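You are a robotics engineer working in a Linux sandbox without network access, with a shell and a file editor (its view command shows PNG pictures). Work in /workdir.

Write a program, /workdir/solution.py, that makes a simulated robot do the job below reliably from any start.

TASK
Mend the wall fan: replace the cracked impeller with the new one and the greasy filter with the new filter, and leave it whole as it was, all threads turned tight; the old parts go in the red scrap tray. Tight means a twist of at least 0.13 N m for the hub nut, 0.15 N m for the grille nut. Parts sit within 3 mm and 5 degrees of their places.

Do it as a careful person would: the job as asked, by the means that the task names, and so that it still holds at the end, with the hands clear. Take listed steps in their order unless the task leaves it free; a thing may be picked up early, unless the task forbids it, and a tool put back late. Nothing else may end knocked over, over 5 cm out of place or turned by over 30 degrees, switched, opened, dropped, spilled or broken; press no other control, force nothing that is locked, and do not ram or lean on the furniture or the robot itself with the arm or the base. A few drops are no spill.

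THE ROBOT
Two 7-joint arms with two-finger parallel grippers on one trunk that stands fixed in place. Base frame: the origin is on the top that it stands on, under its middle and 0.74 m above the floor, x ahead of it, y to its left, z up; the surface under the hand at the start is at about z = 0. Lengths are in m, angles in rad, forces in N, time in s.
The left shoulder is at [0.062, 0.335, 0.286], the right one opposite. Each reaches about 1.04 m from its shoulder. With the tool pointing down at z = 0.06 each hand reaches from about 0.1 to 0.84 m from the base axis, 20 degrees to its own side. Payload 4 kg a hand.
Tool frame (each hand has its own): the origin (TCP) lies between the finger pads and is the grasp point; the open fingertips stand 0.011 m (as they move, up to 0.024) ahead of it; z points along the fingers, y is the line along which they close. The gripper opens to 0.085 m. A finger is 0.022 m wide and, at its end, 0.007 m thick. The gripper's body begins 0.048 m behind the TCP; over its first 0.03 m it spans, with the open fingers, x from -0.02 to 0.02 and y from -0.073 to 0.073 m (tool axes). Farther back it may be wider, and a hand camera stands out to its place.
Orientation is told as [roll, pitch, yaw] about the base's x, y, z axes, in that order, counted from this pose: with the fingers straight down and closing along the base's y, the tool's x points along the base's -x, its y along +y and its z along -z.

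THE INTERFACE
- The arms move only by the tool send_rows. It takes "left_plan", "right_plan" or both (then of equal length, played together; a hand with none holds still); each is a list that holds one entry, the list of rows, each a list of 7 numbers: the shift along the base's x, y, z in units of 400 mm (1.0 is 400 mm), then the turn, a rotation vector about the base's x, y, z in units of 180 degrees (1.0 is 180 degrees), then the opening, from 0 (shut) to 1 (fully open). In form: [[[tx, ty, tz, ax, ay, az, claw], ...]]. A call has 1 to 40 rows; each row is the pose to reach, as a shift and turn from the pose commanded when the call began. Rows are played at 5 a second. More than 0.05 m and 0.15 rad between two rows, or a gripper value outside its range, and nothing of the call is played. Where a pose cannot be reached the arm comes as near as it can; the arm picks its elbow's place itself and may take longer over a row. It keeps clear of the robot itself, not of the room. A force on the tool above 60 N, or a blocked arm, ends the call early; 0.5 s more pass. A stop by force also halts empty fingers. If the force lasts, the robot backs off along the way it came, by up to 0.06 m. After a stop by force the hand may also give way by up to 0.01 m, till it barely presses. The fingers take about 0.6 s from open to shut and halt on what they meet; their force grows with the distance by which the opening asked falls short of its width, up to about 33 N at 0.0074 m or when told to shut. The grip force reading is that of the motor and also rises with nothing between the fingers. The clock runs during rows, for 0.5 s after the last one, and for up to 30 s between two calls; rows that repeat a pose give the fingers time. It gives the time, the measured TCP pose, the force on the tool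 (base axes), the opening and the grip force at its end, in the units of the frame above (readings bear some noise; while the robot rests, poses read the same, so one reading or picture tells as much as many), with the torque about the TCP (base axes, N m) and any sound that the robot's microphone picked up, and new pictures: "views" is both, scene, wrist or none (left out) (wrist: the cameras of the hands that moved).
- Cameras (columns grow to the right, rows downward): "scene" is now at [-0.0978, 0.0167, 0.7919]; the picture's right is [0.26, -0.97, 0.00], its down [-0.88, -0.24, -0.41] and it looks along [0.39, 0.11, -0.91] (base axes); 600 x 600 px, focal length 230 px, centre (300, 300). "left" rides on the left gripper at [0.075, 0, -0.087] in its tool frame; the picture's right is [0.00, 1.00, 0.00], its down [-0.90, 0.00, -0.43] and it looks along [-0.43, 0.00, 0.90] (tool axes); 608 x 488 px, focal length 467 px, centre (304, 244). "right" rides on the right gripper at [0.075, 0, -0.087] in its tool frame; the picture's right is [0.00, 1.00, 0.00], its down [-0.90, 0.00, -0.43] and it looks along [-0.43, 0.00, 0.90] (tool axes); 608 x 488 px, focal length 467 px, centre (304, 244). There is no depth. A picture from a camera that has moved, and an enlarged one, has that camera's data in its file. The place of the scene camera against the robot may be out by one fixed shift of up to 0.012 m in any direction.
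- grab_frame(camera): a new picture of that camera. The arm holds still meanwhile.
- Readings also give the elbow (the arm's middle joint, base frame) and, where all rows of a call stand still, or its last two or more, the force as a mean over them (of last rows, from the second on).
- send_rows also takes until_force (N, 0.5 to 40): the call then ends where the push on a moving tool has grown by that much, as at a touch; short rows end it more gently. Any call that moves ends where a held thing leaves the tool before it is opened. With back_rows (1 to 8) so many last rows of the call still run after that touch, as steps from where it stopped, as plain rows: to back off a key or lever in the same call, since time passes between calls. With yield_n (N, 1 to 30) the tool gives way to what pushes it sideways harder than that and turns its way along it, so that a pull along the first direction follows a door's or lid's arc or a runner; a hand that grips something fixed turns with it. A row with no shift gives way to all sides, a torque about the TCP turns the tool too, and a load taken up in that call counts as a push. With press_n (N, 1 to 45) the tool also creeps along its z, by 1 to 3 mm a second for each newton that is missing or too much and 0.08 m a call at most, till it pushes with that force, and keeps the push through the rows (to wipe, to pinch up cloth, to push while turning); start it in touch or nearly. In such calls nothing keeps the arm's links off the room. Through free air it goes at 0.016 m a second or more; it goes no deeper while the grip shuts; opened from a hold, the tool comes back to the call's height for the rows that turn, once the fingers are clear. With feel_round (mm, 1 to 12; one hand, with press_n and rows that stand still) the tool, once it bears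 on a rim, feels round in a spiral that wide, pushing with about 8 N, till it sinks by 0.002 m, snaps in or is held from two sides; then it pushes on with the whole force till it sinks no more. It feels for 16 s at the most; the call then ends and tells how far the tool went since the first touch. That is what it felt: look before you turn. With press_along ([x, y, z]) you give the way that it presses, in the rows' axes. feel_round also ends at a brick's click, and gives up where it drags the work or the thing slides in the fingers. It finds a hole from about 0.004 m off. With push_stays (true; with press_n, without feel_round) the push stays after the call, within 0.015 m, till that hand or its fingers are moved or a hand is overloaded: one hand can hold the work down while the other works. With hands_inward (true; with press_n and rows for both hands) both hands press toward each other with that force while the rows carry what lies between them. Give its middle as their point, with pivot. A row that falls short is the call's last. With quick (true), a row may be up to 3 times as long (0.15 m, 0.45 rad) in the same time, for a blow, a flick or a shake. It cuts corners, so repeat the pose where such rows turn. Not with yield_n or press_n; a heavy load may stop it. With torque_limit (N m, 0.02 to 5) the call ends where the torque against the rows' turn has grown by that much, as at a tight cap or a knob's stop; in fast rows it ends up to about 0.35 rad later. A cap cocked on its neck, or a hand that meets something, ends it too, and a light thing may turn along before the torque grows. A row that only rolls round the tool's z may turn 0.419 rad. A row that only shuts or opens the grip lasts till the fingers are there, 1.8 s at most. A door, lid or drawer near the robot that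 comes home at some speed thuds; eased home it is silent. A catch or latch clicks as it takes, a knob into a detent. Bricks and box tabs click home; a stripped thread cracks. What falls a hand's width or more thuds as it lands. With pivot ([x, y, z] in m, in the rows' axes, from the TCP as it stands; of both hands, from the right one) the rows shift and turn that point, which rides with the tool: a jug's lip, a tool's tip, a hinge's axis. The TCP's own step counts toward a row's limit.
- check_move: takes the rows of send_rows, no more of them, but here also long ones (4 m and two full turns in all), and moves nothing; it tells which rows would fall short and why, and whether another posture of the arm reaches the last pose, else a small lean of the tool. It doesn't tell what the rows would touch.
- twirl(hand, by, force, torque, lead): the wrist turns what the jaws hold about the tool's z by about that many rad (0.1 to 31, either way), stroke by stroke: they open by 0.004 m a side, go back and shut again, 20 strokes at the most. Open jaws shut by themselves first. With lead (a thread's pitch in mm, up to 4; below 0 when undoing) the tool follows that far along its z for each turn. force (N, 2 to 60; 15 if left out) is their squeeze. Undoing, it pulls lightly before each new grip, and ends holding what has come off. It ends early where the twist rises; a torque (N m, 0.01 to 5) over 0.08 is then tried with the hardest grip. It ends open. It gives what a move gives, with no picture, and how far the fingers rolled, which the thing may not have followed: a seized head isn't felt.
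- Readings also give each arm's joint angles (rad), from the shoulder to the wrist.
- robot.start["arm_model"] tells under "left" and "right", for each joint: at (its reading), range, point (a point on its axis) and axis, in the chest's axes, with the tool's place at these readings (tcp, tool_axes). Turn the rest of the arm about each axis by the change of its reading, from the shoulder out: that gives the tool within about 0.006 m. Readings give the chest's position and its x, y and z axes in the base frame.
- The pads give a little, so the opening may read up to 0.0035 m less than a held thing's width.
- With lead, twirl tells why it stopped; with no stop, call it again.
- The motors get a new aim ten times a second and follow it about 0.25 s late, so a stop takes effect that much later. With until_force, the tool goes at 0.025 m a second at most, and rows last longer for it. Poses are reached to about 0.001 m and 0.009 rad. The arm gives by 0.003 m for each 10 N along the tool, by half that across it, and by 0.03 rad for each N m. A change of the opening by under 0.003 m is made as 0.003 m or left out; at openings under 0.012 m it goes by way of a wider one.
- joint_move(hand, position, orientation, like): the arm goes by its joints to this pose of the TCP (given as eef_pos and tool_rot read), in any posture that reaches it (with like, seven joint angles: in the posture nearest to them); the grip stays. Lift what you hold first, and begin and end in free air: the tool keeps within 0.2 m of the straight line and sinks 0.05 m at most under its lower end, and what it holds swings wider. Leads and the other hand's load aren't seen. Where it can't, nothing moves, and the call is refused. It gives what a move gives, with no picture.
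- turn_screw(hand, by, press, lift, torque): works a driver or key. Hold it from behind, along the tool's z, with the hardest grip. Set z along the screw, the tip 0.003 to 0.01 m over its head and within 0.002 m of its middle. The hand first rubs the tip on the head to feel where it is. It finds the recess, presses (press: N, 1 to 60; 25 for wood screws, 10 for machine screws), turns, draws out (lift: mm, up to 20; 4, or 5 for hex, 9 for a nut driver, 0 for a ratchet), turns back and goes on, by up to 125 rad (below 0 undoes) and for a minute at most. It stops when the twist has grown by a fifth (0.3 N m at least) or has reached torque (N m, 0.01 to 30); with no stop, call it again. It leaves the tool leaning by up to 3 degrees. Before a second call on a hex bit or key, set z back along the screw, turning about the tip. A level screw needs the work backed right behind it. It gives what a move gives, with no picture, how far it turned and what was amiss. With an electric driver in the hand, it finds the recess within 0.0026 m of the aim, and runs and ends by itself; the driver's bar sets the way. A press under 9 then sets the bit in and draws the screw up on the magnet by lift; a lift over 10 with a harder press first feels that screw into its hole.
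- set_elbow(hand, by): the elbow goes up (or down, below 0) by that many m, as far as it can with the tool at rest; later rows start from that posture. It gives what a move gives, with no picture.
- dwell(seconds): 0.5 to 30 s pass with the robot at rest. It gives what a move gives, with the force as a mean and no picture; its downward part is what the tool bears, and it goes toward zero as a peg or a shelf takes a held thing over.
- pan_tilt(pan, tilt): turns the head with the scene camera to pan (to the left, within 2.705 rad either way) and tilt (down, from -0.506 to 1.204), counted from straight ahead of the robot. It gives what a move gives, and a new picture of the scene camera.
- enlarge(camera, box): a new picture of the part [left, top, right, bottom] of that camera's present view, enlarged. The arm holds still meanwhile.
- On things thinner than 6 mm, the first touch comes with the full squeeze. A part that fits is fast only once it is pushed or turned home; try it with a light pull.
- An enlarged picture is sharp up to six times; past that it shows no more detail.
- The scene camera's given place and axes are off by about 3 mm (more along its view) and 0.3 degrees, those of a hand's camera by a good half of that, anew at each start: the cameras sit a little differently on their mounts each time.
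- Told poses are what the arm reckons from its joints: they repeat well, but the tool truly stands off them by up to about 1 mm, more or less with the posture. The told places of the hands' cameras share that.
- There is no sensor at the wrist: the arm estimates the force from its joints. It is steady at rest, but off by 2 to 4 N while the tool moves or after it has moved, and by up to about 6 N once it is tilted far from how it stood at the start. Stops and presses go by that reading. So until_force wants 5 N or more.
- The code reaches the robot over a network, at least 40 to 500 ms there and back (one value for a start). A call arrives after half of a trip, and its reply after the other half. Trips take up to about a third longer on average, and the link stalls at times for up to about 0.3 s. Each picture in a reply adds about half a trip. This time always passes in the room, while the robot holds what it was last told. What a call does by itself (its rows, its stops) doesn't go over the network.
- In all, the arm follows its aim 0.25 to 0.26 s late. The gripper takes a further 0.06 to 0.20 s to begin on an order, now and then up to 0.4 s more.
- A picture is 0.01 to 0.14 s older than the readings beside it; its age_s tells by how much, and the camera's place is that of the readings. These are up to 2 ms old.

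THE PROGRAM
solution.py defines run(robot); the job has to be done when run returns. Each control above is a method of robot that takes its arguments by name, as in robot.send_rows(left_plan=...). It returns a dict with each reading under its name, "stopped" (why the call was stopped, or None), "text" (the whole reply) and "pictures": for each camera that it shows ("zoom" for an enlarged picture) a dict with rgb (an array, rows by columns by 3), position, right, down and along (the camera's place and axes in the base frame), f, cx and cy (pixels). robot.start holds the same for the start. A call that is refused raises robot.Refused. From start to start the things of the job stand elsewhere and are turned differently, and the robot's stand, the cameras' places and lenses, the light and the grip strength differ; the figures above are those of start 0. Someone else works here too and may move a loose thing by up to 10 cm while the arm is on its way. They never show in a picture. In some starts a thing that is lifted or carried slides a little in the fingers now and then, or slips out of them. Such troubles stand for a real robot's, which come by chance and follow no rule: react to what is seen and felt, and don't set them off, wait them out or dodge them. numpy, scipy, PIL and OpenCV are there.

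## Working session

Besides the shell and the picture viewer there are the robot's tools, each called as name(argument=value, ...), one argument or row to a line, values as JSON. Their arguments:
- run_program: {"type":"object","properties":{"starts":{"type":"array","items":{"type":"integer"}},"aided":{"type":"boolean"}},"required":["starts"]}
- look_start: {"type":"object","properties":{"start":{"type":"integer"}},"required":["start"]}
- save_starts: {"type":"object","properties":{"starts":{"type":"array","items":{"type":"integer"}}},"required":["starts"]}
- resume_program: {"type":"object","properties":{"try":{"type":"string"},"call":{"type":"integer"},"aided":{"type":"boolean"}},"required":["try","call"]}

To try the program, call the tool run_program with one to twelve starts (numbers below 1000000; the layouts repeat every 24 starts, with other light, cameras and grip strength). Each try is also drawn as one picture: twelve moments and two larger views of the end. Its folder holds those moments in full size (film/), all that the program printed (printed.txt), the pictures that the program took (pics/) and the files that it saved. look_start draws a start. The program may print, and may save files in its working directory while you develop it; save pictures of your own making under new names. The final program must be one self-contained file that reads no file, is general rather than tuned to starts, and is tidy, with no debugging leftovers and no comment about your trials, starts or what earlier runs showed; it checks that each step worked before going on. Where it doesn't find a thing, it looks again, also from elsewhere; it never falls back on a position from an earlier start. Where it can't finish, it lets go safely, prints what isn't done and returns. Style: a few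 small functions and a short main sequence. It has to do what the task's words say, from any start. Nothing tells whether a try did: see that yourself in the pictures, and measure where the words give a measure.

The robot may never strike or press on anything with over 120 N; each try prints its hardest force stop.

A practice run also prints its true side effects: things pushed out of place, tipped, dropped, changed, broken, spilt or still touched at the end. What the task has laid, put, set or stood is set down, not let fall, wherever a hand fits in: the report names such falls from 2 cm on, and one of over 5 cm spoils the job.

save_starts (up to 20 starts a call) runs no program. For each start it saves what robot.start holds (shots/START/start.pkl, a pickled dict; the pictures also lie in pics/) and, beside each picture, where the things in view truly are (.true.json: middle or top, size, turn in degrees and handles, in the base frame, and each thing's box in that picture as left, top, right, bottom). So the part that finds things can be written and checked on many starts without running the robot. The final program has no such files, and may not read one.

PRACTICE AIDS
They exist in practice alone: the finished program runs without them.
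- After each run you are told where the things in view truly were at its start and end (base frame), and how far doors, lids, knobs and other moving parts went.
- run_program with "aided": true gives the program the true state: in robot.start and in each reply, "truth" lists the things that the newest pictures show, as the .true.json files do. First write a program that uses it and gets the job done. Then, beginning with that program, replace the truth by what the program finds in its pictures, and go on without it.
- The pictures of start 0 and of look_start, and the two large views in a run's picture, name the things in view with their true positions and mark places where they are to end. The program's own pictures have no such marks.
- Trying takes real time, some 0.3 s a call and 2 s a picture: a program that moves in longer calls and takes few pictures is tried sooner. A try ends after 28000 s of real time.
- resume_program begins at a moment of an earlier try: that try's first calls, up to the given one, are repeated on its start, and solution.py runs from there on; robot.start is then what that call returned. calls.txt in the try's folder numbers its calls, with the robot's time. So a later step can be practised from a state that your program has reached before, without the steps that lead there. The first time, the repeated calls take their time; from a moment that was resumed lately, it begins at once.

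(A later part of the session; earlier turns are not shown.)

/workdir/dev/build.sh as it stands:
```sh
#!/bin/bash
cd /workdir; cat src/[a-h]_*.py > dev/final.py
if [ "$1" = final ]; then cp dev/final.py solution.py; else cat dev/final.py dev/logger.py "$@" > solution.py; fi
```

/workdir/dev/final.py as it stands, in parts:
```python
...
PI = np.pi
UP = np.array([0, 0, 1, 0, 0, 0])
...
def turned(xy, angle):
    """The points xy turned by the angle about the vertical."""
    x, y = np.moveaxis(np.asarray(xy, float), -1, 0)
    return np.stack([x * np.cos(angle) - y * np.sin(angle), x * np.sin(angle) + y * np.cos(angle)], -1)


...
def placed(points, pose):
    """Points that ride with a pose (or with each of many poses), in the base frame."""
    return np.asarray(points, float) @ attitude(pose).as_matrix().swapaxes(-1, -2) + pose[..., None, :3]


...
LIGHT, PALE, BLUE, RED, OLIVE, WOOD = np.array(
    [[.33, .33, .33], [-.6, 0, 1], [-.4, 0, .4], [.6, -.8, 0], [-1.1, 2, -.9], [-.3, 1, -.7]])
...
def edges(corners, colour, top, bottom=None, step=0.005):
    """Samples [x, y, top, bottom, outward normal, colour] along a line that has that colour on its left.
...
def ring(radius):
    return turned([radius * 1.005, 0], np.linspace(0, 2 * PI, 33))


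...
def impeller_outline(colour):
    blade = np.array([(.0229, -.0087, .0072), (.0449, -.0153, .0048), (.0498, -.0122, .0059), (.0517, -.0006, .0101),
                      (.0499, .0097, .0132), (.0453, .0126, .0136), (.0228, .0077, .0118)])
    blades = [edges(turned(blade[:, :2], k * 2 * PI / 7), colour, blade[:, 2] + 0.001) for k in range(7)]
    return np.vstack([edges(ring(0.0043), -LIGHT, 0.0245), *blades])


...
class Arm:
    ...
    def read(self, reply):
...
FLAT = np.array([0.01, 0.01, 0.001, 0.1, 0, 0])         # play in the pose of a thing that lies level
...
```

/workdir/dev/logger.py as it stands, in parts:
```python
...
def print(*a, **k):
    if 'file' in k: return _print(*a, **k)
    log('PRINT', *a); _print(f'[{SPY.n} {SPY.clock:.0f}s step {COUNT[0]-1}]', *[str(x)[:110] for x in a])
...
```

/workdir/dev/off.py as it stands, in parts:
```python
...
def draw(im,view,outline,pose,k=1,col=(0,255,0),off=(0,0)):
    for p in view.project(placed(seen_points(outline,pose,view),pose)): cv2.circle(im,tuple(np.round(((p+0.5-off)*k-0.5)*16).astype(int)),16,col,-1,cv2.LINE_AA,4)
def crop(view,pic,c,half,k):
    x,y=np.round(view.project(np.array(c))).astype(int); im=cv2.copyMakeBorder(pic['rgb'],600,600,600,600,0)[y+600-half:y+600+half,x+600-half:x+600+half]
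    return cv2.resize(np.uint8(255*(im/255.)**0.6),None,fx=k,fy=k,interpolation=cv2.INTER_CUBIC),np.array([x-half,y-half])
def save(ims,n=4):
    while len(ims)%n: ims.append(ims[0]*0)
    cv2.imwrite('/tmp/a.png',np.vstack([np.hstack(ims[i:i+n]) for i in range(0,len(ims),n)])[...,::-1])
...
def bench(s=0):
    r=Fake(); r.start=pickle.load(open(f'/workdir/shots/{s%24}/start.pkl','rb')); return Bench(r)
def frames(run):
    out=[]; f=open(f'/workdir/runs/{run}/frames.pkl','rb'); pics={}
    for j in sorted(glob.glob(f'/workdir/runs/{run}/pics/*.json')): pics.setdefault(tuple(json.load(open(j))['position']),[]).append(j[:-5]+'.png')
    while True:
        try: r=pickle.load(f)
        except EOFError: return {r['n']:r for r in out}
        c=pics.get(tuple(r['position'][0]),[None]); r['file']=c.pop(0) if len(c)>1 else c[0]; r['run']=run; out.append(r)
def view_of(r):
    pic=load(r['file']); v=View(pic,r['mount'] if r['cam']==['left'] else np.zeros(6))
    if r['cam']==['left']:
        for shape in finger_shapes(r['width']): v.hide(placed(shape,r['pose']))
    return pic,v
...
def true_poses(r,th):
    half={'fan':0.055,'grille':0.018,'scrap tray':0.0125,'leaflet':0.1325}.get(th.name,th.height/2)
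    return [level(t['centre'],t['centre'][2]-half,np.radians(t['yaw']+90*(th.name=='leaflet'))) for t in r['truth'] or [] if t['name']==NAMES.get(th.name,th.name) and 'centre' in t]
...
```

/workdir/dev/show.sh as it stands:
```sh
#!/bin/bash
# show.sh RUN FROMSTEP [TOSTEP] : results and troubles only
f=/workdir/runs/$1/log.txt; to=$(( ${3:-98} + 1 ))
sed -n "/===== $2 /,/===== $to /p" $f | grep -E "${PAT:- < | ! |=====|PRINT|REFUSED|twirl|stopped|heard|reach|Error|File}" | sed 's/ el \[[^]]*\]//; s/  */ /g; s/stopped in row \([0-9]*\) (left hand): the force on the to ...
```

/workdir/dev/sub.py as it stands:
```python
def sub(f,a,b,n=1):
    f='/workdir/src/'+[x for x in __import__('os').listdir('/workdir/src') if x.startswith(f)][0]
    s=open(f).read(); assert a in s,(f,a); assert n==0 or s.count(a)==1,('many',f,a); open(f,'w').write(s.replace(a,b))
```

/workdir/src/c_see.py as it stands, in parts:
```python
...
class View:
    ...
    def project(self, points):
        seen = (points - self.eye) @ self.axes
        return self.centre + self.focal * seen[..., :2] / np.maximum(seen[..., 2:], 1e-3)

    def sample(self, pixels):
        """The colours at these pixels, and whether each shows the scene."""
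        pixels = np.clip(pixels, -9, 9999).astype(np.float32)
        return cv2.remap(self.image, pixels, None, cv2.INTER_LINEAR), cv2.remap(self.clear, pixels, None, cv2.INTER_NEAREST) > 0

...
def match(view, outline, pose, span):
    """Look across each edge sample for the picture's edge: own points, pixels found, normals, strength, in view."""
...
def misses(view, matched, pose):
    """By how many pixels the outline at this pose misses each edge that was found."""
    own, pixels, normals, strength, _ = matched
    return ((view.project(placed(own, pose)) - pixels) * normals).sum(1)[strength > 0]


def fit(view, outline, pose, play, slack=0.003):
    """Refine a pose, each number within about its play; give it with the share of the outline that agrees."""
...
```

```bash
cd /workdir; for s in 0 6 15 20; do echo == $s; dev/show.sh 023_start$s 8 8 | head -30; done
```

```text
== 0
[ 206 552.5] ===== 8 scrap cracked impeller
[ 210 562.1] < spot scrap tray z0.000 r0.120 [0.97, 0.76, 0.59, 0.33] (259.9 440.0 -0.4 | 1.573) ERR (-0.1 0.0 -0.9) yaw 0.1 tilt 0
[ 214 571.4] < spot fan z0.000 r0.120 [0.99, 0.58, 0.59, 0.31] (257.2 110.5 -0.6 | 1.578) ERR (0.2 0.5 -0.6) yaw 0.4 tilt 0
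[ 214 571.4] < spot cracked impeller z0.028 r0.006 [0.23] None
[ 216 575.5] < spot fan z0.000 r0.250 [0.86, 0.6, 0.36, 0.32] (257.3 110.5 -1.0 | 1.578) ERR (0.3 0.5 -1.0) yaw 0.4 tilt 0
[ 216 575.5] < spot cracked impeller z0.028 r0.006 [0.37] None
[ 218 581.5] < spot fan z0.000 r0.250 [0.99, 0.56, 0.53, 0.54] (257.4 110.2 -0.7 | 1.579) ERR (0.4 0.2 -0.7) yaw 0.5 tilt 0
[ 218 581.5] < spot cracked impeller z0.028 r0.006 [0.37] None
[ 220 585.5] < spot fan z0.000 r0.250 [1.0, 0.58, 0.55, 0.52] (257.5 110.5 -1.1 | 1.578) ERR (0.5 0.5 -1.1) yaw 0.4 tilt 0
[ 220 585.5] < spot cracked impeller z0.028 r0.006 [0.35] None
[ 222 589.2] < spot fan z0.000 r0.250 [0.99, 0.45, 0.4, 0.31] (257.3 109.8 -0.7 | 1.578) ERR (0.3 -0.2 -0.7) yaw 0.4 tilt 0
[ 222 589.2] < spot cracked impeller z0.028 r0.006 [0.29] None
[ 222 589.2] ! travel Trouble('there is no clear way for the hand')
[ 222 589.2] ! hover Trouble('there is no clear way for the hand')
[ 224 593.5] < spot fan z0.000 r0.250 [0.86, 0.39, 0.47, 0.19] (256.5 110.7 -1.9 | 1.578) ERR (-0.5 0.7 -1.9) yaw 0.4 tilt 0
[ 224 593.5] < spot cracked impeller z0.028 r0.006 [0.2] None
[ 227 600.2] < spot fan z0.000 r0.250 [0.22, 0.17, 0.13, 0.23] None
[ 227 600.2] < spot cracked impeller z0.028 r0.006 [0.26] None
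[ 227 600.2] ! travel Trouble('there is no clear way for the hand')
[ 227 600.2] ! hover Trouble('there is no clear way for the hand')
[ 229 604.2] < spot fan z0.000 r0.250 [0.14, 0.26, 0.12, 0.32] None
[ 229 604.2] < spot cracked impeller z0.028 r0.006 [] None
[ 232 611.6] < spot fan z0.000 r0.250 [0.34, 0.09, 0.11, 0.12] None
[ 232 611.6] < spot cracked impeller z0.028 r0.006 [] None
[ 236 622.9] < spot fan z0.004 r0.250 [0.09, 0.12, 0.23, 0.18] None
[ 236 622.9] < spot cracked impeller z0.028 r0.006 [] None
[ 238 626.7] < spot fan z0.000 r0.250 [0.22, 0.25, 0.27, 0.22] None
[ 238 626.7] < spot cracked impeller z0.028 r0.006 [] None
[ 240 630.6] < spot fan z0.000 r0.250 [0.23, 0.14, 0.11, 0.19] None
[ 240 630.6] < spot cracked impeller z0.028 r0.006 [] None
== 6
[ 203 618.0] ===== 8 scrap cracked impeller
[ 208 628.9] < spot scrap tray z0.000 r0.120 [0.96, 0.74, 0.76, 0.55] (496.0 409.2 -1.2 | 0.782) ERR (1.0 -0.8 -1.7) yaw -0.2 tilt 0
[ 210 633.0] < spot fan z0.000 r0.120 [0.98, 0.6, 0.47, 0.42] (285.7 200.7 -0.2 | 0.716) ERR (-0.3 0.7 -0.2) yaw 0.0 tilt 0
[ 210 633.0] < spot cracked impeller z0.028 r0.006 [0.29] None
[ 212 637.2] < spot fan z0.000 r0.250 [0.94, 0.47, 0.13, 0.26] (286.0 200.2 -0.2 | 0.715) ERR (-0.0 0.2 -0.2) yaw -0.0 tilt 0
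[ 212 637.2] < spot cracked impeller z0.028 r0.006 [0.28] None
[ 214 643.3] < spot fan z0.000 r0.250 [0.96, 0.52, 0.47, 0.37] (285.6 200.4 -0.4 | 0.716) ERR (-0.4 0.4 -0.4) yaw 0.0 tilt 0
[ 214 643.3] < spot cracked impeller z0.028 r0.006 [0.27] None
[ 216 648.0] < spot fan z0.000 r0.250 [0.95, 0.45, 0.36, 0.35] (285.6 200.0 -0.1 | 0.714) ERR (-0.4 -0.0 -0.1) yaw -0.1 tilt 0
[ 216 648.0] < spot cracked impeller z0.028 r0.006 [0.26] None
[ 218 651.0] < spot fan z0.000 r0.250 [0.92, 0.46, 0.43, 0.34] (285.6 200.5 -0.4 | 0.716) ERR (-0.4 0.5 -0.4) yaw 0.1 tilt 0
[ 218 651.0] < spot cracked impeller z0.028 r0.006 [0.31] None
[ 220 655.6] < spot fan z0.004 r0.250 [0.82, 0.23, 0.05, 0.13] (285.0 199.8 0.3 | 0.714) ERR (-1.0 -0.2 0.3) yaw -0.1 tilt 0
[ 220 655.6] < spot cracked impeller z0.028 r0.006 [0.18] None
[ 220 655.6] ! travel Trouble('there is no clear way for the hand')
[ 220 655.6] ! hover Trouble('there is no clear way for the hand')
[ 222 660.5] < spot fan z0.000 r0.250 [0.44, 0.12, 0.28, 0.08] None
[ 222 660.5] < spot cracked impeller z0.028 r0.006 [0.16] None
[ 225 668.9] < spot fan z0.000 r0.250 [0.23, 0.2, 0.07, 0.07] None
[ 225 668.9] < spot cracked impeller z0.028 r0.006 [] None
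[ 229 677.3] < spot fan z0.000 r0.250 [0.13, 0.31, 0.09, 0.17] None
[ 229 677.3] < spot cracked impeller z0.028 r0.006 [0.12] None
[ 229 677.3] ! travel Trouble('there is no clear way for the hand')
[ 229 677.3] ! hover Trouble('there is no clear way for the hand')
[ 231 683.5] < spot fan z0.000 r0.250 [0.24, 0.22, 0.35, 0.2] None
[ 231 683.5] < spot cracked impeller z0.028 r0.006 [] None
[ 235 694.0] < spot fan z0.000 r0.250 [0.2, 0.07, 0.07, 0.06] None
[ 235 694.0] < spot cracked impeller z0.028 r0.006 [] None
[ 235 694.0] ! travel Trouble('there is no clear way for the hand')
[ 235 694.0] ! hover Trouble('there is no clear way for the hand')
== 15
[ 255 498.1] ===== 8 stand_aside
[ 261 512.4] PRINT Not done: take off the hub nut; scrap the cracked impeller; fit the new impeller; tighten the hub nut; fit the new filter; fit the grille; tighten the 
== 20
[ 234 580.7] ===== 8 scrap cracked impeller
[ 239 592.2] < spot scrap tray z0.000 r0.120 [0.97, 0.72, 0.56, 0.34] (260.2 439.3 -0.6 | 1.571) ERR (0.2 -0.7 -1.1) yaw -0.0 tilt 0
[ 244 600.9] < spot fan z0.000 r0.120 [0.99, 0.78, 0.48, 0.19] (212.2 48.0 -0.5 | -1.036) ERR (0.2 -1.0 -0.5) yaw -0.3 tilt 0
[ 244 600.9] < spot cracked impeller z0.028 r0.006 [0.35] None
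[ 246 604.7] < spot fan z0.000 r0.250 [0.99, 0.59, 0.53, 0.42] (211.5 48.3 -0.5 | -1.038) ERR (-0.5 -0.7 -0.5) yaw -0.4 tilt 0
[ 246 604.7] < spot cracked impeller z0.028 r0.006 [0.45] None
[ 248 610.5] < spot fan z0.000 r0.250 [1.0, 0.61, 0.31, 0.3] (212.1 47.4 -0.3 | -1.035) ERR (0.1 -1.6 -0.3) yaw -0.3 tilt 0
[ 248 610.5] < spot cracked impeller z0.028 r0.006 [0.46] None
[ 250 614.7] < spot fan z0.000 r0.250 [0.99, 0.69, 0.52, 0.33] (211.8 47.9 -0.4 | -1.038) ERR (-0.2 -1.1 -0.4) yaw -0.5 tilt 0
[ 250 614.7] < spot cracked impeller z0.028 r0.006 [0.46] None
[ 250 614.7] ! travel Trouble('there is no clear way for the hand')
[ 250 614.7] ! hover Trouble('there is no clear way for the hand')
[ 252 618.3] < spot fan z0.000 r0.250 [0.18, 0.11, 0.59, 0.08] None
[ 252 618.3] < spot cracked impeller z0.028 r0.006 [0.39] None
[ 254 622.4] < spot fan z0.000 r0.250 [0.9, 0.46, 0.16, 0.15] (212.0 48.6 -0.0 | -1.036) ERR (-0.0 -0.4 -0.0) yaw -0.4 tilt 0
[ 254 622.4] < spot cracked impeller z0.028 r0.006 [0.26] None
[ 254 622.4] ! travel Trouble('there is no clear way for the hand')
[ 254 622.4] ! hover Trouble('there is no clear way for the hand')
[ 256 625.8] < spot fan z0.000 r0.250 [0.43, 0.47, 0.33, 0.24] None
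[ 256 625.8] < spot cracked impeller z0.028 r0.006 [0.29] None
[ 260 634.7] < spot fan z0.000 r0.250 [0.18, 0.1, 0.15, 0.22] None
[ 260 634.7] < spot cracked impeller z0.028 r0.006 [] None
[ 262 637.9] < spot fan z0.000 r0.250 [0.09, 0.13, 0.1, 0.08] None
[ 262 637.9] < spot cracked impeller z0.028 r0.006 [] None
[ 265 643.8] < spot fan z0.004 r0.250 [0.1, 0.11, 0.18, 0.08] None
[ 265 643.8] < spot cracked impeller z0.028 r0.006 [] None
[ 267 647.4] < spot fan z0.000 r0.250 [0.21, 0.25, 0.26, 0.19] None
[ 267 647.4] < spot cracked impeller z0.028 r0.006 [] None
[ 269 652.0] < spot fan z0.000 r0.250 [0.1, 0.1, 0.1, 0.21] None
[ 269 652.0] < spot cracked impeller z0.028 r0.006 [] None
```

```bash
cd /workdir; cat > /tmp/v.py <<'E'
exec(open('/workdir/dev/off.py').read())
b=bench(); ims=[]
for run,ns in (('023_start0',(214,218)),('023_start6',(210,)),('023_start20',(244,))):
    F=frames(run)
    for n in ns:
        r=F[n]; th=b.old_impeller; t=true_poses(r,th)[0]
        pic,v=view_of(r)
        im,off=crop(v,pic,t[:3],140,2); ims.append(im.copy()); draw(im,v,th.outline,t,2,off=off); ims.append(im)
save(ims,4)
E
python3 /tmp/v.py
```

```text
(no output)
```

View /tmp/a.png

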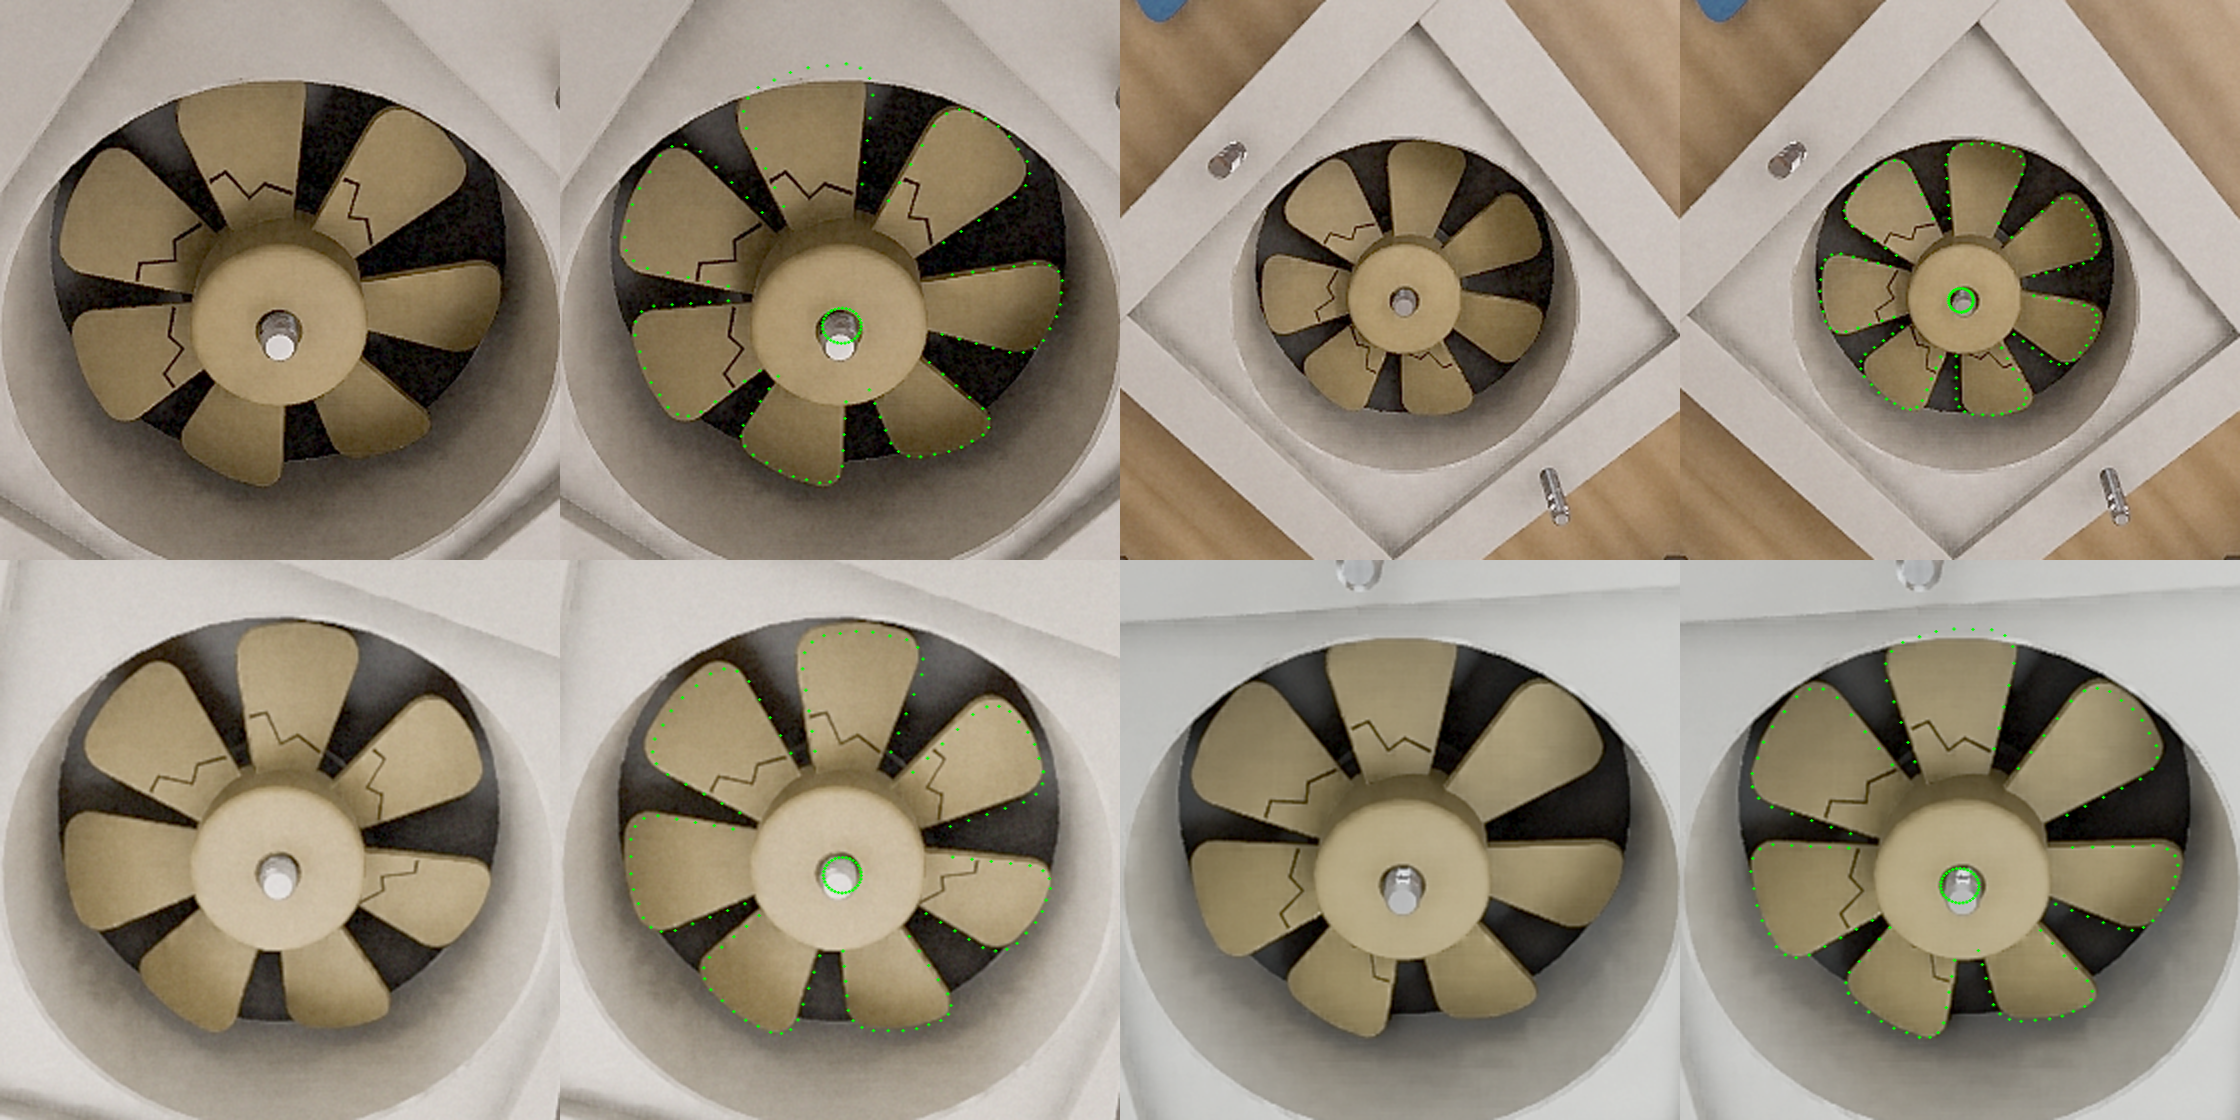

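```bash
cd /workdir; cat > /tmp/v.py <<'E'
exec(open('/workdir/dev/off.py').read())
b=bench(); ims=[]
for run,ns in (('023_start0',(214,218)),('023_start6',(210,212)),('023_start20',(244,246))):
    F=frames(run)
    for n in ns:
        r=F[n]; th=b.old_impeller; t=true_poses(r,th)[0]
        pic,v=view_of(r)
        def col(p): return v.sample(v.project(placed(np.array(p),t))[None])[0][0].mean(0)
        print(run,n,'blade',col([[*turned([.04,0],k*2*PI/7),.01] for k in range(7)]),'gap',col([[*turned([.04,0],(k+.5)*2*PI/7),.01] for k in range(7)]),'white',col([[*turned([.058,0],k),.044] for k in range(6)]))
        for c in (OLIVE,LIGHT,np.array([.3,.4,-.6])):
            o=impeller_outline(c)[32:]
            p,q=fit(v,o,t,FLAT+UP*0.003); m=match(v,o,p,3)
            print('   ',c,round(q,2),(p-t)[:4]*1000,'strength',m[3].mean().round(2),'miss',np.percentile(abs(misses(v,m,p)),[50,75,90]))
E
python3 /tmp/v.py; grep -l "new impeller" runs/0{17,18,19,2}*/log.txt | head -30; ls runs/01[0-6]*/pics | head -50
```

```text
023_start0 214 blade [0.662  0.5087 0.2864] gap [0.0466 0.0355 0.0284] white [1.0881 0.9973 0.9286]
    [-1.1  2.  -0.9] 0.5 [ 0.3843  0.4635  0.2687 19.6228] strength 0.6 miss [0.5205 1.0475 2.1192]
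    [0.33 0.33 0.33] 0.84 [ 0.5331  0.3867  1.0312 17.8928] strength 0.94 miss [0.2501 0.4487 1.3089]
    [ 0.3  0.4 -0.6] 0.9 [ 0.5903  0.3106  1.125  19.0813] strength 0.92 miss [0.1814 0.3481 0.5451]
023_start0 218 blade [0.7845 0.6036 0.3323] gap [0.1406 0.1138 0.0935] white [1.2399 1.1354 1.0491]
    [-1.1  2.  -0.9] 0.64 [-1.5643  0.1486  1.7752 20.8425] strength 0.69 miss [0.4483 0.6319 1.0522]
    [0.33 0.33 0.33] 0.97 [-1.7708  0.0043  2.9129 18.0633] strength 0.97 miss [0.1314 0.2478 0.4429]
    [ 0.3  0.4 -0.6] 0.97 [-1.7099  0.0058  2.7543 19.1641] strength 0.97 miss [0.1462 0.2761 0.4254]
023_start6 210 blade [0.7782 0.6473 0.4174] gap [0.1088 0.0915 0.0733] white [1.0305 0.9905 0.9419]
    [-1.1  2.  -0.9] 0.56 [ 2.2081 -0.3538  1.9646  8.8603] strength 0.61 miss [0.417  0.7554 1.0546]
    [0.33 0.33 0.33] 0.96 [ 2.0656 -0.2532  1.9636  9.009 ] strength 0.97 miss [0.2287 0.3736 0.6412]
    [ 0.3  0.4 -0.6] 0.99 [ 2.2049 -0.3455  2.1768 10.3904] strength 0.99 miss [0.1911 0.3298 0.4755]
023_start6 212 blade [0.8066 0.6724 0.4343] gap [0.1667 0.1409 0.1082] white [1.0321 0.9863 0.9422]
    [-1.1  2.  -0.9] 0.54 [2.7386 1.2802 4.559  9.6323] strength 0.57 miss [0.4196 0.7264 0.9575]
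    [0.33 0.33 0.33] 0.93 [2.431  1.139  3.6026 9.584 ] strength 0.94 miss [0.1359 0.2902 0.4859]
    [ 0.3  0.4 -0.6] 0.96 [ 2.5427  1.1877  4.0201 10.6021] strength 0.96 miss [0.175  0.3621 0.5343]
023_start20 244 blade [0.6782 0.5782 0.3544] gap [0.0516 0.046  0.0394] white [1.0146 1.0136 0.9852]
    [-1.1  2.  -0.9] 0.72 [ 0.2499 -1.8935  1.559   5.5545] strength 0.73 miss [0.2388 0.3885 0.5775]
    [0.33 0.33 0.33] 0.86 [ 0.1624 -1.7256  1.379   3.771 ] strength 0.94 miss [0.2105 0.4312 1.0171]
    [ 0.3  0.4 -0.6] 0.91 [ 0.2516 -1.889   1.6494  4.9395] strength 0.92 miss [0.1528 0.2995 0.5538]
023_start20 246 blade [0.7168 0.612  0.3735] gap [0.1031 0.094  0.0791] white [1.0094 1.0055 0.9669]
    [-1.1  2.  -0.9] 0.77 [0.3586 0.4384 3.5613 3.2387] strength 0.77 miss [0.2373 0.3953 0.4883]
    [0.33 0.33 0.33] 0.95 [0.1169 0.4479 2.9921 2.1781] strength 0.95 miss [0.1196 0.2697 0.4248]
    [ 0.3  0.4 -0.6] 0.96 [0.2955 0.4467 3.557  2.7374] strength 0.96 miss [0.1134 0.2745 0.3665]
runs/018_start0/log.txt
runs/018_start22/log.txt
runs/018_start5/log.txt
runs/018_start7/log.txt
runs/019_start0/log.txt
runs/019_start13/log.txt
runs/019_start15/log.txt
runs/019_start20/log.txt
runs/019_start22/log.txt
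runs/019_start6/log.txt
runs/020_start0/log.txt
runs/021_start0/log.txt
runs/023_start0/log.txt
runs/023_start15/log.txt
runs/023_start20/log.txt
runs/023_start6/log.txt
runs/010_start11/pics:
123_left.json
123_left.png
127_left.json
127_left.png
129_left.json
129_left.png
136_left.json
136_left.png
139_left.json
139_left.png
141_left.json
141_left.png
142_zoom.json
142_zoom.png

runs/011_start11/pics:
142_left.json
142_left.png
147_left.json
147_left.png
149_left.json
149_left.png
151_left.json
151_left.png
154_left.json
154_left.png
156_left.json
156_left.png

runs/012_start11/pics:
157_left.json
157_left.png
162_left.json
162_left.png
165_left.json
165_left.png
169_left.json
169_left.png
172_left.json
172_left.png
176_left.json
176_left.png
179_left.json
179_left.png
183_left.json
183_left.png
186_left.json
186_left.png
190_left.jsongrep: runs/017*/log.txt: No such file or directory
```

```bash
cd /workdir; dev/build.sh; time python3 dev/ev.py 023_start0 023_start6 023_start15 023_start20 > /tmp/before.txt; python3 - <<'E'
import sys; sys.path.insert(0,'dev')
from sub import sub
sub('c',"""    profile = np.einsum('nkc,nc->nk', colours, outline[:, 6:9]) / (0.15 + 0.85 * colours.mean(2).max(1, keepdims=True))
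""","""    colours /= 0.15 + 0.85 * colours.mean(2).max(1)[:, None, None]
    step = colours[:, offsets < 0].mean(1) - colours[:, offsets > 0].mean(1)
    likeness = np.clip((step * outline[:, 6:9]).sum(1, keepdims=True) / 0.03, 0, 1)
    weights = outline[:, 6:9] + 0.5 * likeness * step / (np.linalg.norm(step, axis=1, keepdims=True) + 0.1)
    profile = np.einsum('nkc,nc->nk', colours, weights)
""")
E
dev/build.sh;  python3 dev/ev.py 023_start0 023_start6 023_start15 023_start20 > /tmp/after.txt; paste -d'\n' /tmp/before.txt /tmp/after.txt | cut -c1-150
```

```text
cracked impeller far fan         n 24 q [0.43 0.47 0.59] err [-1.2 -0.2  1.5] sd [0.9 0.7 0.6] tilt 0.000 worst 023_start6 216
cracked impeller far fan         n 24 q [0.73 0.75 0.85] err [-1.2 -0.2  2. ] sd [0.9 0.7 0.5] tilt 0.000 worst 023_start0 214
fan far                          n 12 q [0.83 0.87 0.92] err [-0.  -0.4  0.1] sd [0.6 0.5 0.2] tilt 0.000 worst 023_start6 39
fan far                          n 12 q [0.85 0.88 0.93] err [-0.  -0.4  0. ] sd [0.6 0.5 0.2] tilt 0.000 worst 023_start6 39
fan open far                     n 44 q [0.84 0.84 0.95] err [-0.  -0.4 -0.4] sd [0.5 0.7 0.3] tilt 0.000 worst 023_start15 248
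fan open far                     n 44 q [0.84 0.85 0.97] err [-0.  -0.4 -0.4] sd [0.5 0.7 0.3] tilt 0.000 worst 023_start15 241
greasy filter close fan          n  4 q [0.97 0.98 0.99] err [-0.2 -0.2  0.3] sd [0.5 0.2 0.3] tilt 0.000 worst 023_start6 150
greasy filter close fan          n  4 q [0.98 0.98 0.99] err [-0.2 -0.2  0.2] sd [0.5 0.2 0.2] tilt 0.000 worst 023_start6 150
greasy filter far                n  4 q [1. 1. 1.] err [-0.   0.1  0.5] sd [0.4 0.4 0.2] tilt 0.000 worst 023_start15 163
greasy filter far                n  4 q [1. 1. 1.] err [0.1 0.1 0.5] sd [0.4 0.4 0.9] tilt 0.000 worst 023_start15 163
greasy filter far fan            n  4 q [1. 1. 1.] err [-0.3 -0.   0.5] sd [0.6 0.4 0.3] tilt 0.000 worst 023_start6 146
greasy filter far fan            n  4 q [0.92 0.94 1.  ] err [-0.2  0.1  0.4] sd [0.6 0.4 0.9] tilt 0.000 worst 023_start15 148
greasy filter held               n  8 q [0.98 0.98 0.99] err [-0.3 -0.1  0.6] sd [0.5 0.5 0.5] tilt 0.005 worst 023_start6 156
greasy filter held               n  8 q [0.99 0.99 1.  ] err [-0.3 -0.   0.6] sd [0.5 0.5 0.6] tilt 0.018 worst 023_start6 152
grille close fan                 n  4 q [0.82 0.85 0.92] err [-0.2 -0.1  0.2] sd [0.4 0.3 0.2] tilt 0.000 worst 023_start6 129
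grille close fan                 n  4 q [0.82 0.85 0.92] err [-0.2 -0.1  0.1] sd [0.4 0.3 0.2] tilt 0.000 worst 023_start6 129
grille far                       n  4 q [0.96 0.96 0.98] err [-0.2  0.2 -0.1] sd [0.1 0.3 0.2] tilt 0.000 worst 023_start6 142
grille far                       n  4 q [0.96 0.96 0.98] err [-0.2  0.2 -0.2] sd [0.1 0.3 0.2] tilt 0.000 worst 023_start6 142
grille far fan                   n  4 q [0.93 0.94 0.99] err [-0.1  0.  -0. ] sd [0.4 0.5 0.2] tilt 0.000 worst 023_start6 125
grille far fan                   n  4 q [0.93 0.95 0.99] err [-0.1  0.  -0.1] sd [0.4 0.5 0.2] tilt 0.000 worst 023_start6 125
grille held                      n  8 q [0.78 0.84 0.9 ] err [-0.3 -0.   0. ] sd [0.4 0.3 0.3] tilt 0.005 worst 023_start6 131
grille held                      n  8 q [0.78 0.84 0.9 ] err [-0.4 -0.   0. ] sd [0.4 0.3 0.3] tilt 0.005 worst 023_start6 131
grille nut close                 n  1 q [1. 1. 1.] err [-0.6  0.1 -0.4] sd [0. 0. 0.] tilt 0.000 worst 023_start20 87
grille nut close                 n  1 q [1. 1. 1.] err [-0.5  0.1 -0.4] sd [0. 0. 0.] tilt 0.000 worst 023_start20 87
grille nut close fan             n  8 q [0.89 0.92 0.97] err [ 0.4 -0.3 -0.4] sd [0.2 0.5 0.1] tilt 0.000 worst 023_start20 43
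grille nut close fan             n  8 q [0.89 0.92 0.97] err [ 0.4 -0.3 -0.4] sd [0.2 0.5 0.1] tilt 0.000 worst 023_start20 43
grille nut far                   n 10 q [0.96 0.97 1.  ] err [-0.2  0.2  0.4] sd [0.4 0.6 0.1] tilt 0.000 worst 023_start20 83
grille nut far                   n 10 q [0.97 0.97 1.  ] err [-0.2  0.2  0.4] sd [0.4 0.6 0.2] tilt 0.000 worst 023_start20 83
grille nut far fan               n  8 q [0.97 0.97 0.97] err [ 0.2 -0.4  0.1] sd [0.3 0.4 0.2] tilt 0.000 worst 023_start6 39
grille nut far fan               n  8 q [0.97 0.97 0.97] err [ 0.2 -0.4  0.1] sd [0.3 0.4 0.2] tilt 0.000 worst 023_start6 39
grille nut held                  n 18 q [0.84 0.92 1.  ] err [ 0.2 -0.3 -0.5] sd [0.5 0.6 0.2] tilt 0.000 worst 023_start20 69
grille nut held                  n 18 q [0.85 0.92 1.  ] err [ 0.2 -0.3 -0.5] sd [0.5 0.6 0.2] tilt 0.000 worst 023_start20 69
hub nut close fan                n 16 q [0.84 0.87 0.93] err [ 0.2 -0.9 -0.2] sd [0.2 0.4 0.1] tilt 0.000 worst 023_start15 238
hub nut close fan                n 16 q [0.91 0.93 0.98] err [-0.  -0.8  0.2] sd [0.3 0.4 0.1] tilt 0.000 worst 023_start15 217
hub nut far                      n  3 q [1. 1. 1.] err [-0.4 -0.3 -0.1] sd [0.1 0.6 0.1] tilt 0.000 worst 023_start20 234
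hub nut far                      n  3 q [1. 1. 1.] err [-0.5 -0.3 -0.1] sd [0.1 0.6 0.1] tilt 0.000 worst 023_start20 234
hub nut far fan                  n 16 q [0.94 0.96 1.  ] err [-0.  -0.9 -0.7] sd [0.3 0.3 0.1] tilt 0.000 worst 023_start15 241
hub nut far fan                  n 16 q [0.88 0.94 0.98] err [-0.1 -0.9 -0.1] sd [0.3 0.4 0.1] tilt 0.000 worst 023_start6 166
hub nut held                     n  6 q [0.99 1.   1.  ] err [ 0.1 -0.2 -0. ] sd [0.6 0.5 0.3] tilt 0.000 worst 023_start20 225
hub nut held                     n  6 q [1. 1. 1.] err [ 0.1 -0.2 -0.1] sd [0.6 0.5 0.3] tilt 0.000 worst 023_start20 229
scrap tray far                   n 14 q [0.94 0.95 0.97] err [-0.2  0.6 -1.1] sd [0.4 0.4 0.3] tilt 0.000 worst 023_start15 145
scrap tray far                   n 14 q [0.82 0.87 0.95] err [-0.3  0.5 -2.1] sd [0.5 0.4 1. ] tilt 0.000 worst 023_start15 166
real	0m10.529s
user	0m9.470s
sys	0m0.399s
```

```bash
cd /workdir; python3 - <<'E'
import sys; sys.path.insert(0,'dev')
from sub import sub
sub('c',"""    step = colours[:, offsets < 0].mean(1) - colours[:, offsets > 0].mean(1)
    likeness = np.clip((step * outline[:, 6:9]).sum(1, keepdims=True) / 0.03, 0, 1)
    weights = outline[:, 6:9] + 0.5 * likeness * step / (np.linalg.norm(step, axis=1, keepdims=True) + 0.1)
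    profile = np.einsum('nkc,nc->nk', colours, weights)
""","""    profile = np.einsum('nkc,nc->nk', colours, sharpened(outline[:, 6:9], colours[:, offsets < 0].mean(1) - colours[:, offsets > 0].mean(1)))
""")
sub('c',"""def match(view""","""def sharpened(weights, steps):
    \"\"\"Large weights bring out the grain; where a step in colour is of the right kind, lean them toward that step.\"\"\"
    lean = 0.13 * (weights ** 2).sum(1) * np.clip((steps * weights).sum(1) / 0.03, 0, 1)
    return weights + steps * (lean / (np.linalg.norm(steps, axis=1) + 0.1))[:, None]


def match(view""")
sub('b',"edges(ring(0.0043), -LIGHT","edges(ring(0.0043)[::2], -LIGHT")
E
dev/build.sh;  python3 dev/ev.py 023_start0 023_start6 023_start15 023_start20 > /tmp/after.txt; paste -d'\n' /tmp/before.txt /tmp/after.txt | grep -E "impel|greasy|tray|hub|fan far|open" | cut -c1-150; cat dev/t_survey.py
```

```text
cracked impeller far fan         n 24 q [0.43 0.47 0.59] err [-1.2 -0.2  1.5] sd [0.9 0.7 0.6] tilt 0.000 worst 023_start6 216
cracked impeller far fan         n 24 q [0.75 0.78 0.89] err [-1.2 -0.2  2. ] sd [0.9 0.7 0.5] tilt 0.000 worst 023_start0 214
fan far                          n 12 q [0.83 0.87 0.92] err [-0.  -0.4  0.1] sd [0.6 0.5 0.2] tilt 0.000 worst 023_start6 39
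fan far                          n 12 q [0.84 0.87 0.93] err [-0.  -0.4  0.1] sd [0.6 0.5 0.2] tilt 0.000 worst 023_start6 39
fan open far                     n 44 q [0.84 0.84 0.95] err [-0.  -0.4 -0.4] sd [0.5 0.7 0.3] tilt 0.000 worst 023_start15 248
fan open far                     n 44 q [0.84 0.85 0.96] err [-0.  -0.4 -0.4] sd [0.5 0.7 0.3] tilt 0.000 worst 023_start15 241
greasy filter close fan          n  4 q [0.97 0.98 0.99] err [-0.2 -0.2  0.3] sd [0.5 0.2 0.3] tilt 0.000 worst 023_start6 150
greasy filter close fan          n  4 q [0.97 0.98 0.99] err [-0.2 -0.2  0.2] sd [0.5 0.2 0.3] tilt 0.000 worst 023_start6 150
greasy filter far                n  4 q [1. 1. 1.] err [-0.   0.1  0.5] sd [0.4 0.4 0.2] tilt 0.000 worst 023_start15 163
greasy filter far                n  4 q [1. 1. 1.] err [0.  0.1 0.4] sd [0.4 0.4 0.2] tilt 0.000 worst 023_start15 163
greasy filter far fan            n  4 q [1. 1. 1.] err [-0.3 -0.   0.5] sd [0.6 0.4 0.3] tilt 0.000 worst 023_start6 146
greasy filter far fan            n  4 q [1. 1. 1.] err [-0.3 -0.   0.4] sd [0.6 0.4 0.3] tilt 0.000 worst 023_start6 146
greasy filter held               n  8 q [0.98 0.98 0.99] err [-0.3 -0.1  0.6] sd [0.5 0.5 0.5] tilt 0.005 worst 023_start6 156
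greasy filter held               n  8 q [0.98 0.98 0.99] err [-0.3 -0.1  0.6] sd [0.5 0.5 0.5] tilt 0.005 worst 023_start6 156
hub nut close fan                n 16 q [0.84 0.87 0.93] err [ 0.2 -0.9 -0.2] sd [0.2 0.4 0.1] tilt 0.000 worst 023_start15 238
hub nut close fan                n 16 q [0.9  0.91 0.95] err [ 0.1 -0.9 -0. ] sd [0.3 0.4 0.1] tilt 0.000 worst 023_start15 201
hub nut far                      n  3 q [1. 1. 1.] err [-0.4 -0.3 -0.1] sd [0.1 0.6 0.1] tilt 0.000 worst 023_start20 234
hub nut far                      n  3 q [1. 1. 1.] err [-0.4 -0.3 -0.1] sd [0.1 0.6 0.1] tilt 0.000 worst 023_start20 234
hub nut far fan                  n 16 q [0.94 0.96 1.  ] err [-0.  -0.9 -0.7] sd [0.3 0.3 0.1] tilt 0.000 worst 023_start15 241
hub nut far fan                  n 16 q [0.96 0.98 1.  ] err [-0.  -0.9 -0.5] sd [0.3 0.3 0.1] tilt 0.000 worst 023_start6 166
hub nut held                     n  6 q [0.99 1.   1.  ] err [ 0.1 -0.2 -0. ] sd [0.6 0.5 0.3] tilt 0.000 worst 023_start20 225
hub nut held                     n  6 q [1. 1. 1.] err [ 0.1 -0.2 -0.1] sd [0.6 0.5 0.3] tilt 0.000 worst 023_start20 229
scrap tray far                   n 14 q [0.94 0.95 0.97] err [-0.2  0.6 -1.1] sd [0.4 0.4 0.3] tilt 0.000 worst 023_start15 145
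scrap tray far                   n 14 q [0.93 0.95 0.97] err [-0.3  0.6 -1.4] sd [0.4 0.4 0.6] tilt 0.000 worst 023_start6 208
import sys,pickle,json,time
exec(open('/workdir/dev/final.py').read())
class Fake: pass
ims=[]
for s in map(int,sys.argv[1:]):
    L=pickle.load(open(f'runs/017_start{s}/log.pkl','rb'))
    tr={t['name']:t for t in json.load(open(f'shots/{s}/pics/000_scene.true.json'))['things'] if 'centre' in t}
    r=Fake(); r.start=pickle.load(open(f'shots/{s}/start.pkl','rb')); b=Bench(r)
    b.arm.elbow=np.array([0.0,0.46,0.68]); pic=L[0]['pics']['scene']; v=b.overview(pic); im=pic['rgb'].copy(); im[v.clear==0]//=2
    out=[]; t0=time.time()
    for th,n in ((b.leaflet,'leaflet'),(b.fan,'fan housing'),(b.tray,'red scrap tray'),(b.new_filter,'new filter'),(b.new_impeller,'new impeller')):
        if b.see(v,th,level((0.25,0.15)),0.65): out.append(f"{n[-6:]} {np.round((th.pose[:2]-tr[n]['centre'][:2])*1000).astype(int)} q{fit(v,th.outline,th.pose,FLAT)[1]:.2f}")
        else: out.append(n+' MISSING')
    b.note_table(v); print(s,' | '.join(out),'table',np.round(b.table.pose[[0,1,3]],2),np.round(b.table.half,3),round(time.time()-t0,1))
    cv2.polylines(im,[v.project(placed(np.c_[box(*b.table.half),np.zeros(5)],b.table.pose)).astype('i4')],True,(0,255,0),1)
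    im[(v.clear>0),2]=255; ims.append(im)
while len(ims)%3: ims.append(ims[0]*0)
cv2.imwrite('/tmp/a.png',np.vstack([np.hstack(ims[i:i+3]) for i in range(0,min(len(ims),6),3)])[...,::-1])
```

```bash
cd /workdir; grep -n -B22 -A12 "meet the robot" runs/023_start20/log.txt | head -60 | cut -c1-260; grep -n "PRINT" runs/023_start15/log.txt | head
```

```text
91-[  54  118.8]   . send_ left_=13 (171.6 112.1 128.1 | -2.004 -0.007 0.005) f [-0.1, -0.1, -1.9] tz 0.02 w 0.0269 el [ 1.57  0.18  0.56  2.41 -0.18  0.58 -2.01] 
92-[  55  123.2]   . send_ left_=13 (172.1 112.3 128.3 | -0.229 -0.005 0.003) f [-0.4, -0.2, 0.5] tz 0.0 w 0.039 el [ 0.07  0.72 -1.53  2.36  0.91  0.99  1.16] 
93-[  56  124.0]   . send_ left_=1 (172.4 111.2 128.2 | -0.213 0.005 0.002) f [-0.6, -0.4, -0.8] tz 0.0 w 0.039 el [ 0.07  0.72 -1.53  2.35  0.91  0.99  1.16] 
94-[  57  128.6]   . send_ left_=13 (171.6 111.7 128.7 | -1.997 0.002 0.000) f [0.8, 0.0, -0.9] tz -0.02 w 0.0269 el [ 1.69  0.19  0.69  2.4  -0.21  0.6  -1.98] 
95-[  58  132.9]   . send_ left_=13 (172.2 111.3 129.2 | -0.227 0.002 0.000) f [1.4, -1.1, -1.7] tz 0.02 w 0.039 el [ 0.06  0.72 -1.54  2.35  0.9   0.99  1.17] 
96-[  59  133.7]   . send_ left_=1 (172.2 111.7 128.7 | -0.222 0.000 0.002) f [0.3, -0.9, -1.1] tz 0.0 w 0.039 el [ 0.07  0.72 -1.53  2.36  0.91  0.99  1.16] 
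97-[  60  138.3]   . send_ left_=13 (171.7 111.8 129.5 | -2.002 -0.003 -0.002) f [-1.6, 2.3, -0.8] tz -0.06 w 0.0269 el [ 1.68  0.19  0.69  2.4  -0.22  0.6  -1.96] 
98-[  61  142.8]   . send_ left_=13 (171.6 112.0 129.5 | -0.225 0.002 -0.003) f [0.0, -0.7, -1.3] tz -0.13 w 0.039 el [ 0.06  0.73 -1.55  2.36  0.91  1.    1.16] 
99-[  62  143.7]   . send_ left_=1 (172.8 111.7 129.5 | -0.222 -0.005 0.002) f [0.1, -0.2, -2.9] tz -0.06 w 0.039 el [ 0.07  0.72 -1.54  2.36  0.91  1.    1.15] 
100-[  63  148.0]   . send_ left_=13 (172.7 112.0 130.2 | -1.998 -0.005 0.004) f [-0.1, 0.8, -2.0] tz 0.11 w 0.0269 el [ 1.63  0.18  0.63  2.4  -0.19  0.6  -2.  ] 
101-[  64  152.6]   . send_ left_=13 (173.2 110.9 130.8 | -0.234 0.002 0.002) f [-0.8, -0.6, -1.7] tz -0.03 w 0.0397 el [ 0.06  0.7  -1.53  2.35  0.89  0.98  1.2 ] 
102-[  65  153.4]   . send_ left_=1 (172.1 112.5 130.5 | -0.215 -0.003 0.004) f [-0.8, 0.1, -0.5] tz -0.03 w 0.0397 el [ 0.07  0.69 -1.52  2.36  0.88  0.97  1.18] 
103-[  66  158.1]   . send_ left_=13 (172.8 113.3 131.3 | -1.988 -0.005 0.005) f [3.0, 1.2, -2.2] tz -0.04 w 0.0269 el [ 1.58  0.17  0.57  2.4  -0.16  0.6  -2.04] 
104-[  67  181.2]   . twirl by=-31 force=20 lead=-1.0 (172.5 112.5 136.8 | -0.424 -0.003 -0.004) f [-0.4, -1.1, -1.3] tz -0.17 w 0.0269 el [ 2.24  0.43  1.52  2.41 -0.62  0.81 -2.99] fingers rolled: -4.712 | strokes: 3 | stopped: it has come off its thread and
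105-[  67  181.2]   > take_hold  grille nut
106-[  68  182.0]     . send_ left_=1 (172.5 112.6 136.9 | -0.424 -0.003 -0.004) f [-0.4, -1.2, -1.6] tz -0.13 w 0.0269 el [ 2.24  0.43  1.52  2.41 -0.62  0.81 -2.99] 
107-[  69  182.0]     < measure_hold grille nut [0.93, 0.93] (172.3 111.9 109.8 | -1.024 0.000 0.000) ERR (0.3 -1.1 -0.2) yaw -0.0 tilt 0 off (0.0 -0.6 -7.1) 0.0s
108-[  69  182.0]   > lift 
109-[  70  183.5]     . send_ left_=3 until=20 (172.6 112.6 149.2 | -0.424 -0.003 -0.004) f [0.5, -0.7, -3.0] tz -0.16 w 0.0269 el [ 2.31  0.48  1.65  2.38 -0.63  0.9  -2.93] 
110-[  70  183.5] > set_down  
111-[  70  183.5]   > travel  (159.4 -184.9 22.1 | -4.209 -0.003 -0.004)
112-[  71  184.7]     . send_ left_=1 (172.6 112.6 167.5 | -0.424 -0.003 -0.004) f [0.2, 0.2, -3.1] tz -0.1 w 0.0269 el [ 2.38  0.52  1.78  2.35 -0.61  1.   -2.92] 
113:[  72  186.7]     . send_ left_=35 (181.4 -84.6 166.0 | -0.611 -0.003 -0.003) f [-1.7, 0.7, -3.1] tz -0.02 w 0.0269 el [ 2.07  0.75  1.3   1.81 -0.78  1.21 -3.06] left hand out of reach, approached as far as the arm can: row 7 (row 7: the arm would meet th
114-[  72  186.7]     ! travel Trouble('the arm fell short of a pose')
115-[  72  186.7]   ! set_down Trouble('the arm fell short of a pose')
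116-[  72  186.7] PRINT Trouble: the arm fell short of a pose
117-[  72  186.7] > let_go 
118-[  72  186.7]   > lift 
119-[  73  187.9]     . send_ left_=3 until=20 (181.1 -83.5 178.2 | -0.611 -0.005 -0.003) f [0.2, 0.2, -1.1] tz -0.1 w 0.0269 el [ 2.08  0.75  1.34  1.79 -0.77  1.25 -3.06] 
120-[  73  187.9]   > set_down  
121-[  73  187.9]     > travel  (159.9 -185.2 22.1 | -3.245 -0.003 -0.004)
122-[  74  193.9]       . send_ left_=25 (160.0 -185.4 90.9 | 3.042 -0.002 -0.002) f [-0.7, -0.9, -2.8] tz 0.03 w 0.0269 el [ 1.7   0.78  0.56  1.53 -0.47  0.96 -0.9 ] 
123-[  75  196.1]       . joint  (160.5 -185.1 91.0 | 3.044 0.002 -0.004) f [-0.3, -0.2, -2.2] tz -0.03 w 0.0269 el [ 1.37  0.73 -0.    1.52  0.01  0.89 -1.28] 
124-[  76  196.1]     < measure_hold grille nut [0.99, 0.99] (160.9 -185.5 63.7 | -3.839 0.004 -0.003) ERR (-0.1 -0.5 -0.3) yaw 0.0 tilt 0 off (-0.4 0.5 -7.3) 0.0s
125-[  77  197.1]     . send_ left_=1 (158.9 -184.1 91.0 | 3.035 -0.007 0.000) f [0.4, -1.9, -1.7] tz 0.0 w 0.0269 el [ 1.37  0.73 -0.01  1.52  0.    0.89 -1.27] 
331:[ 209  438.2] PRINT Trouble: the fingers did not get round the hub nut
405:[ 253  496.4] PRINT Trouble: the fingers did not get round the hub nut
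418:[ 261  512.4] PRINT Not done: take off the hub nut; scrap the cracked impeller; fit the new impeller; tighten the hub nut; fit the new filter; fit the grille; tighten the first grille nut; tighten the second grille nut; put the fan back
```

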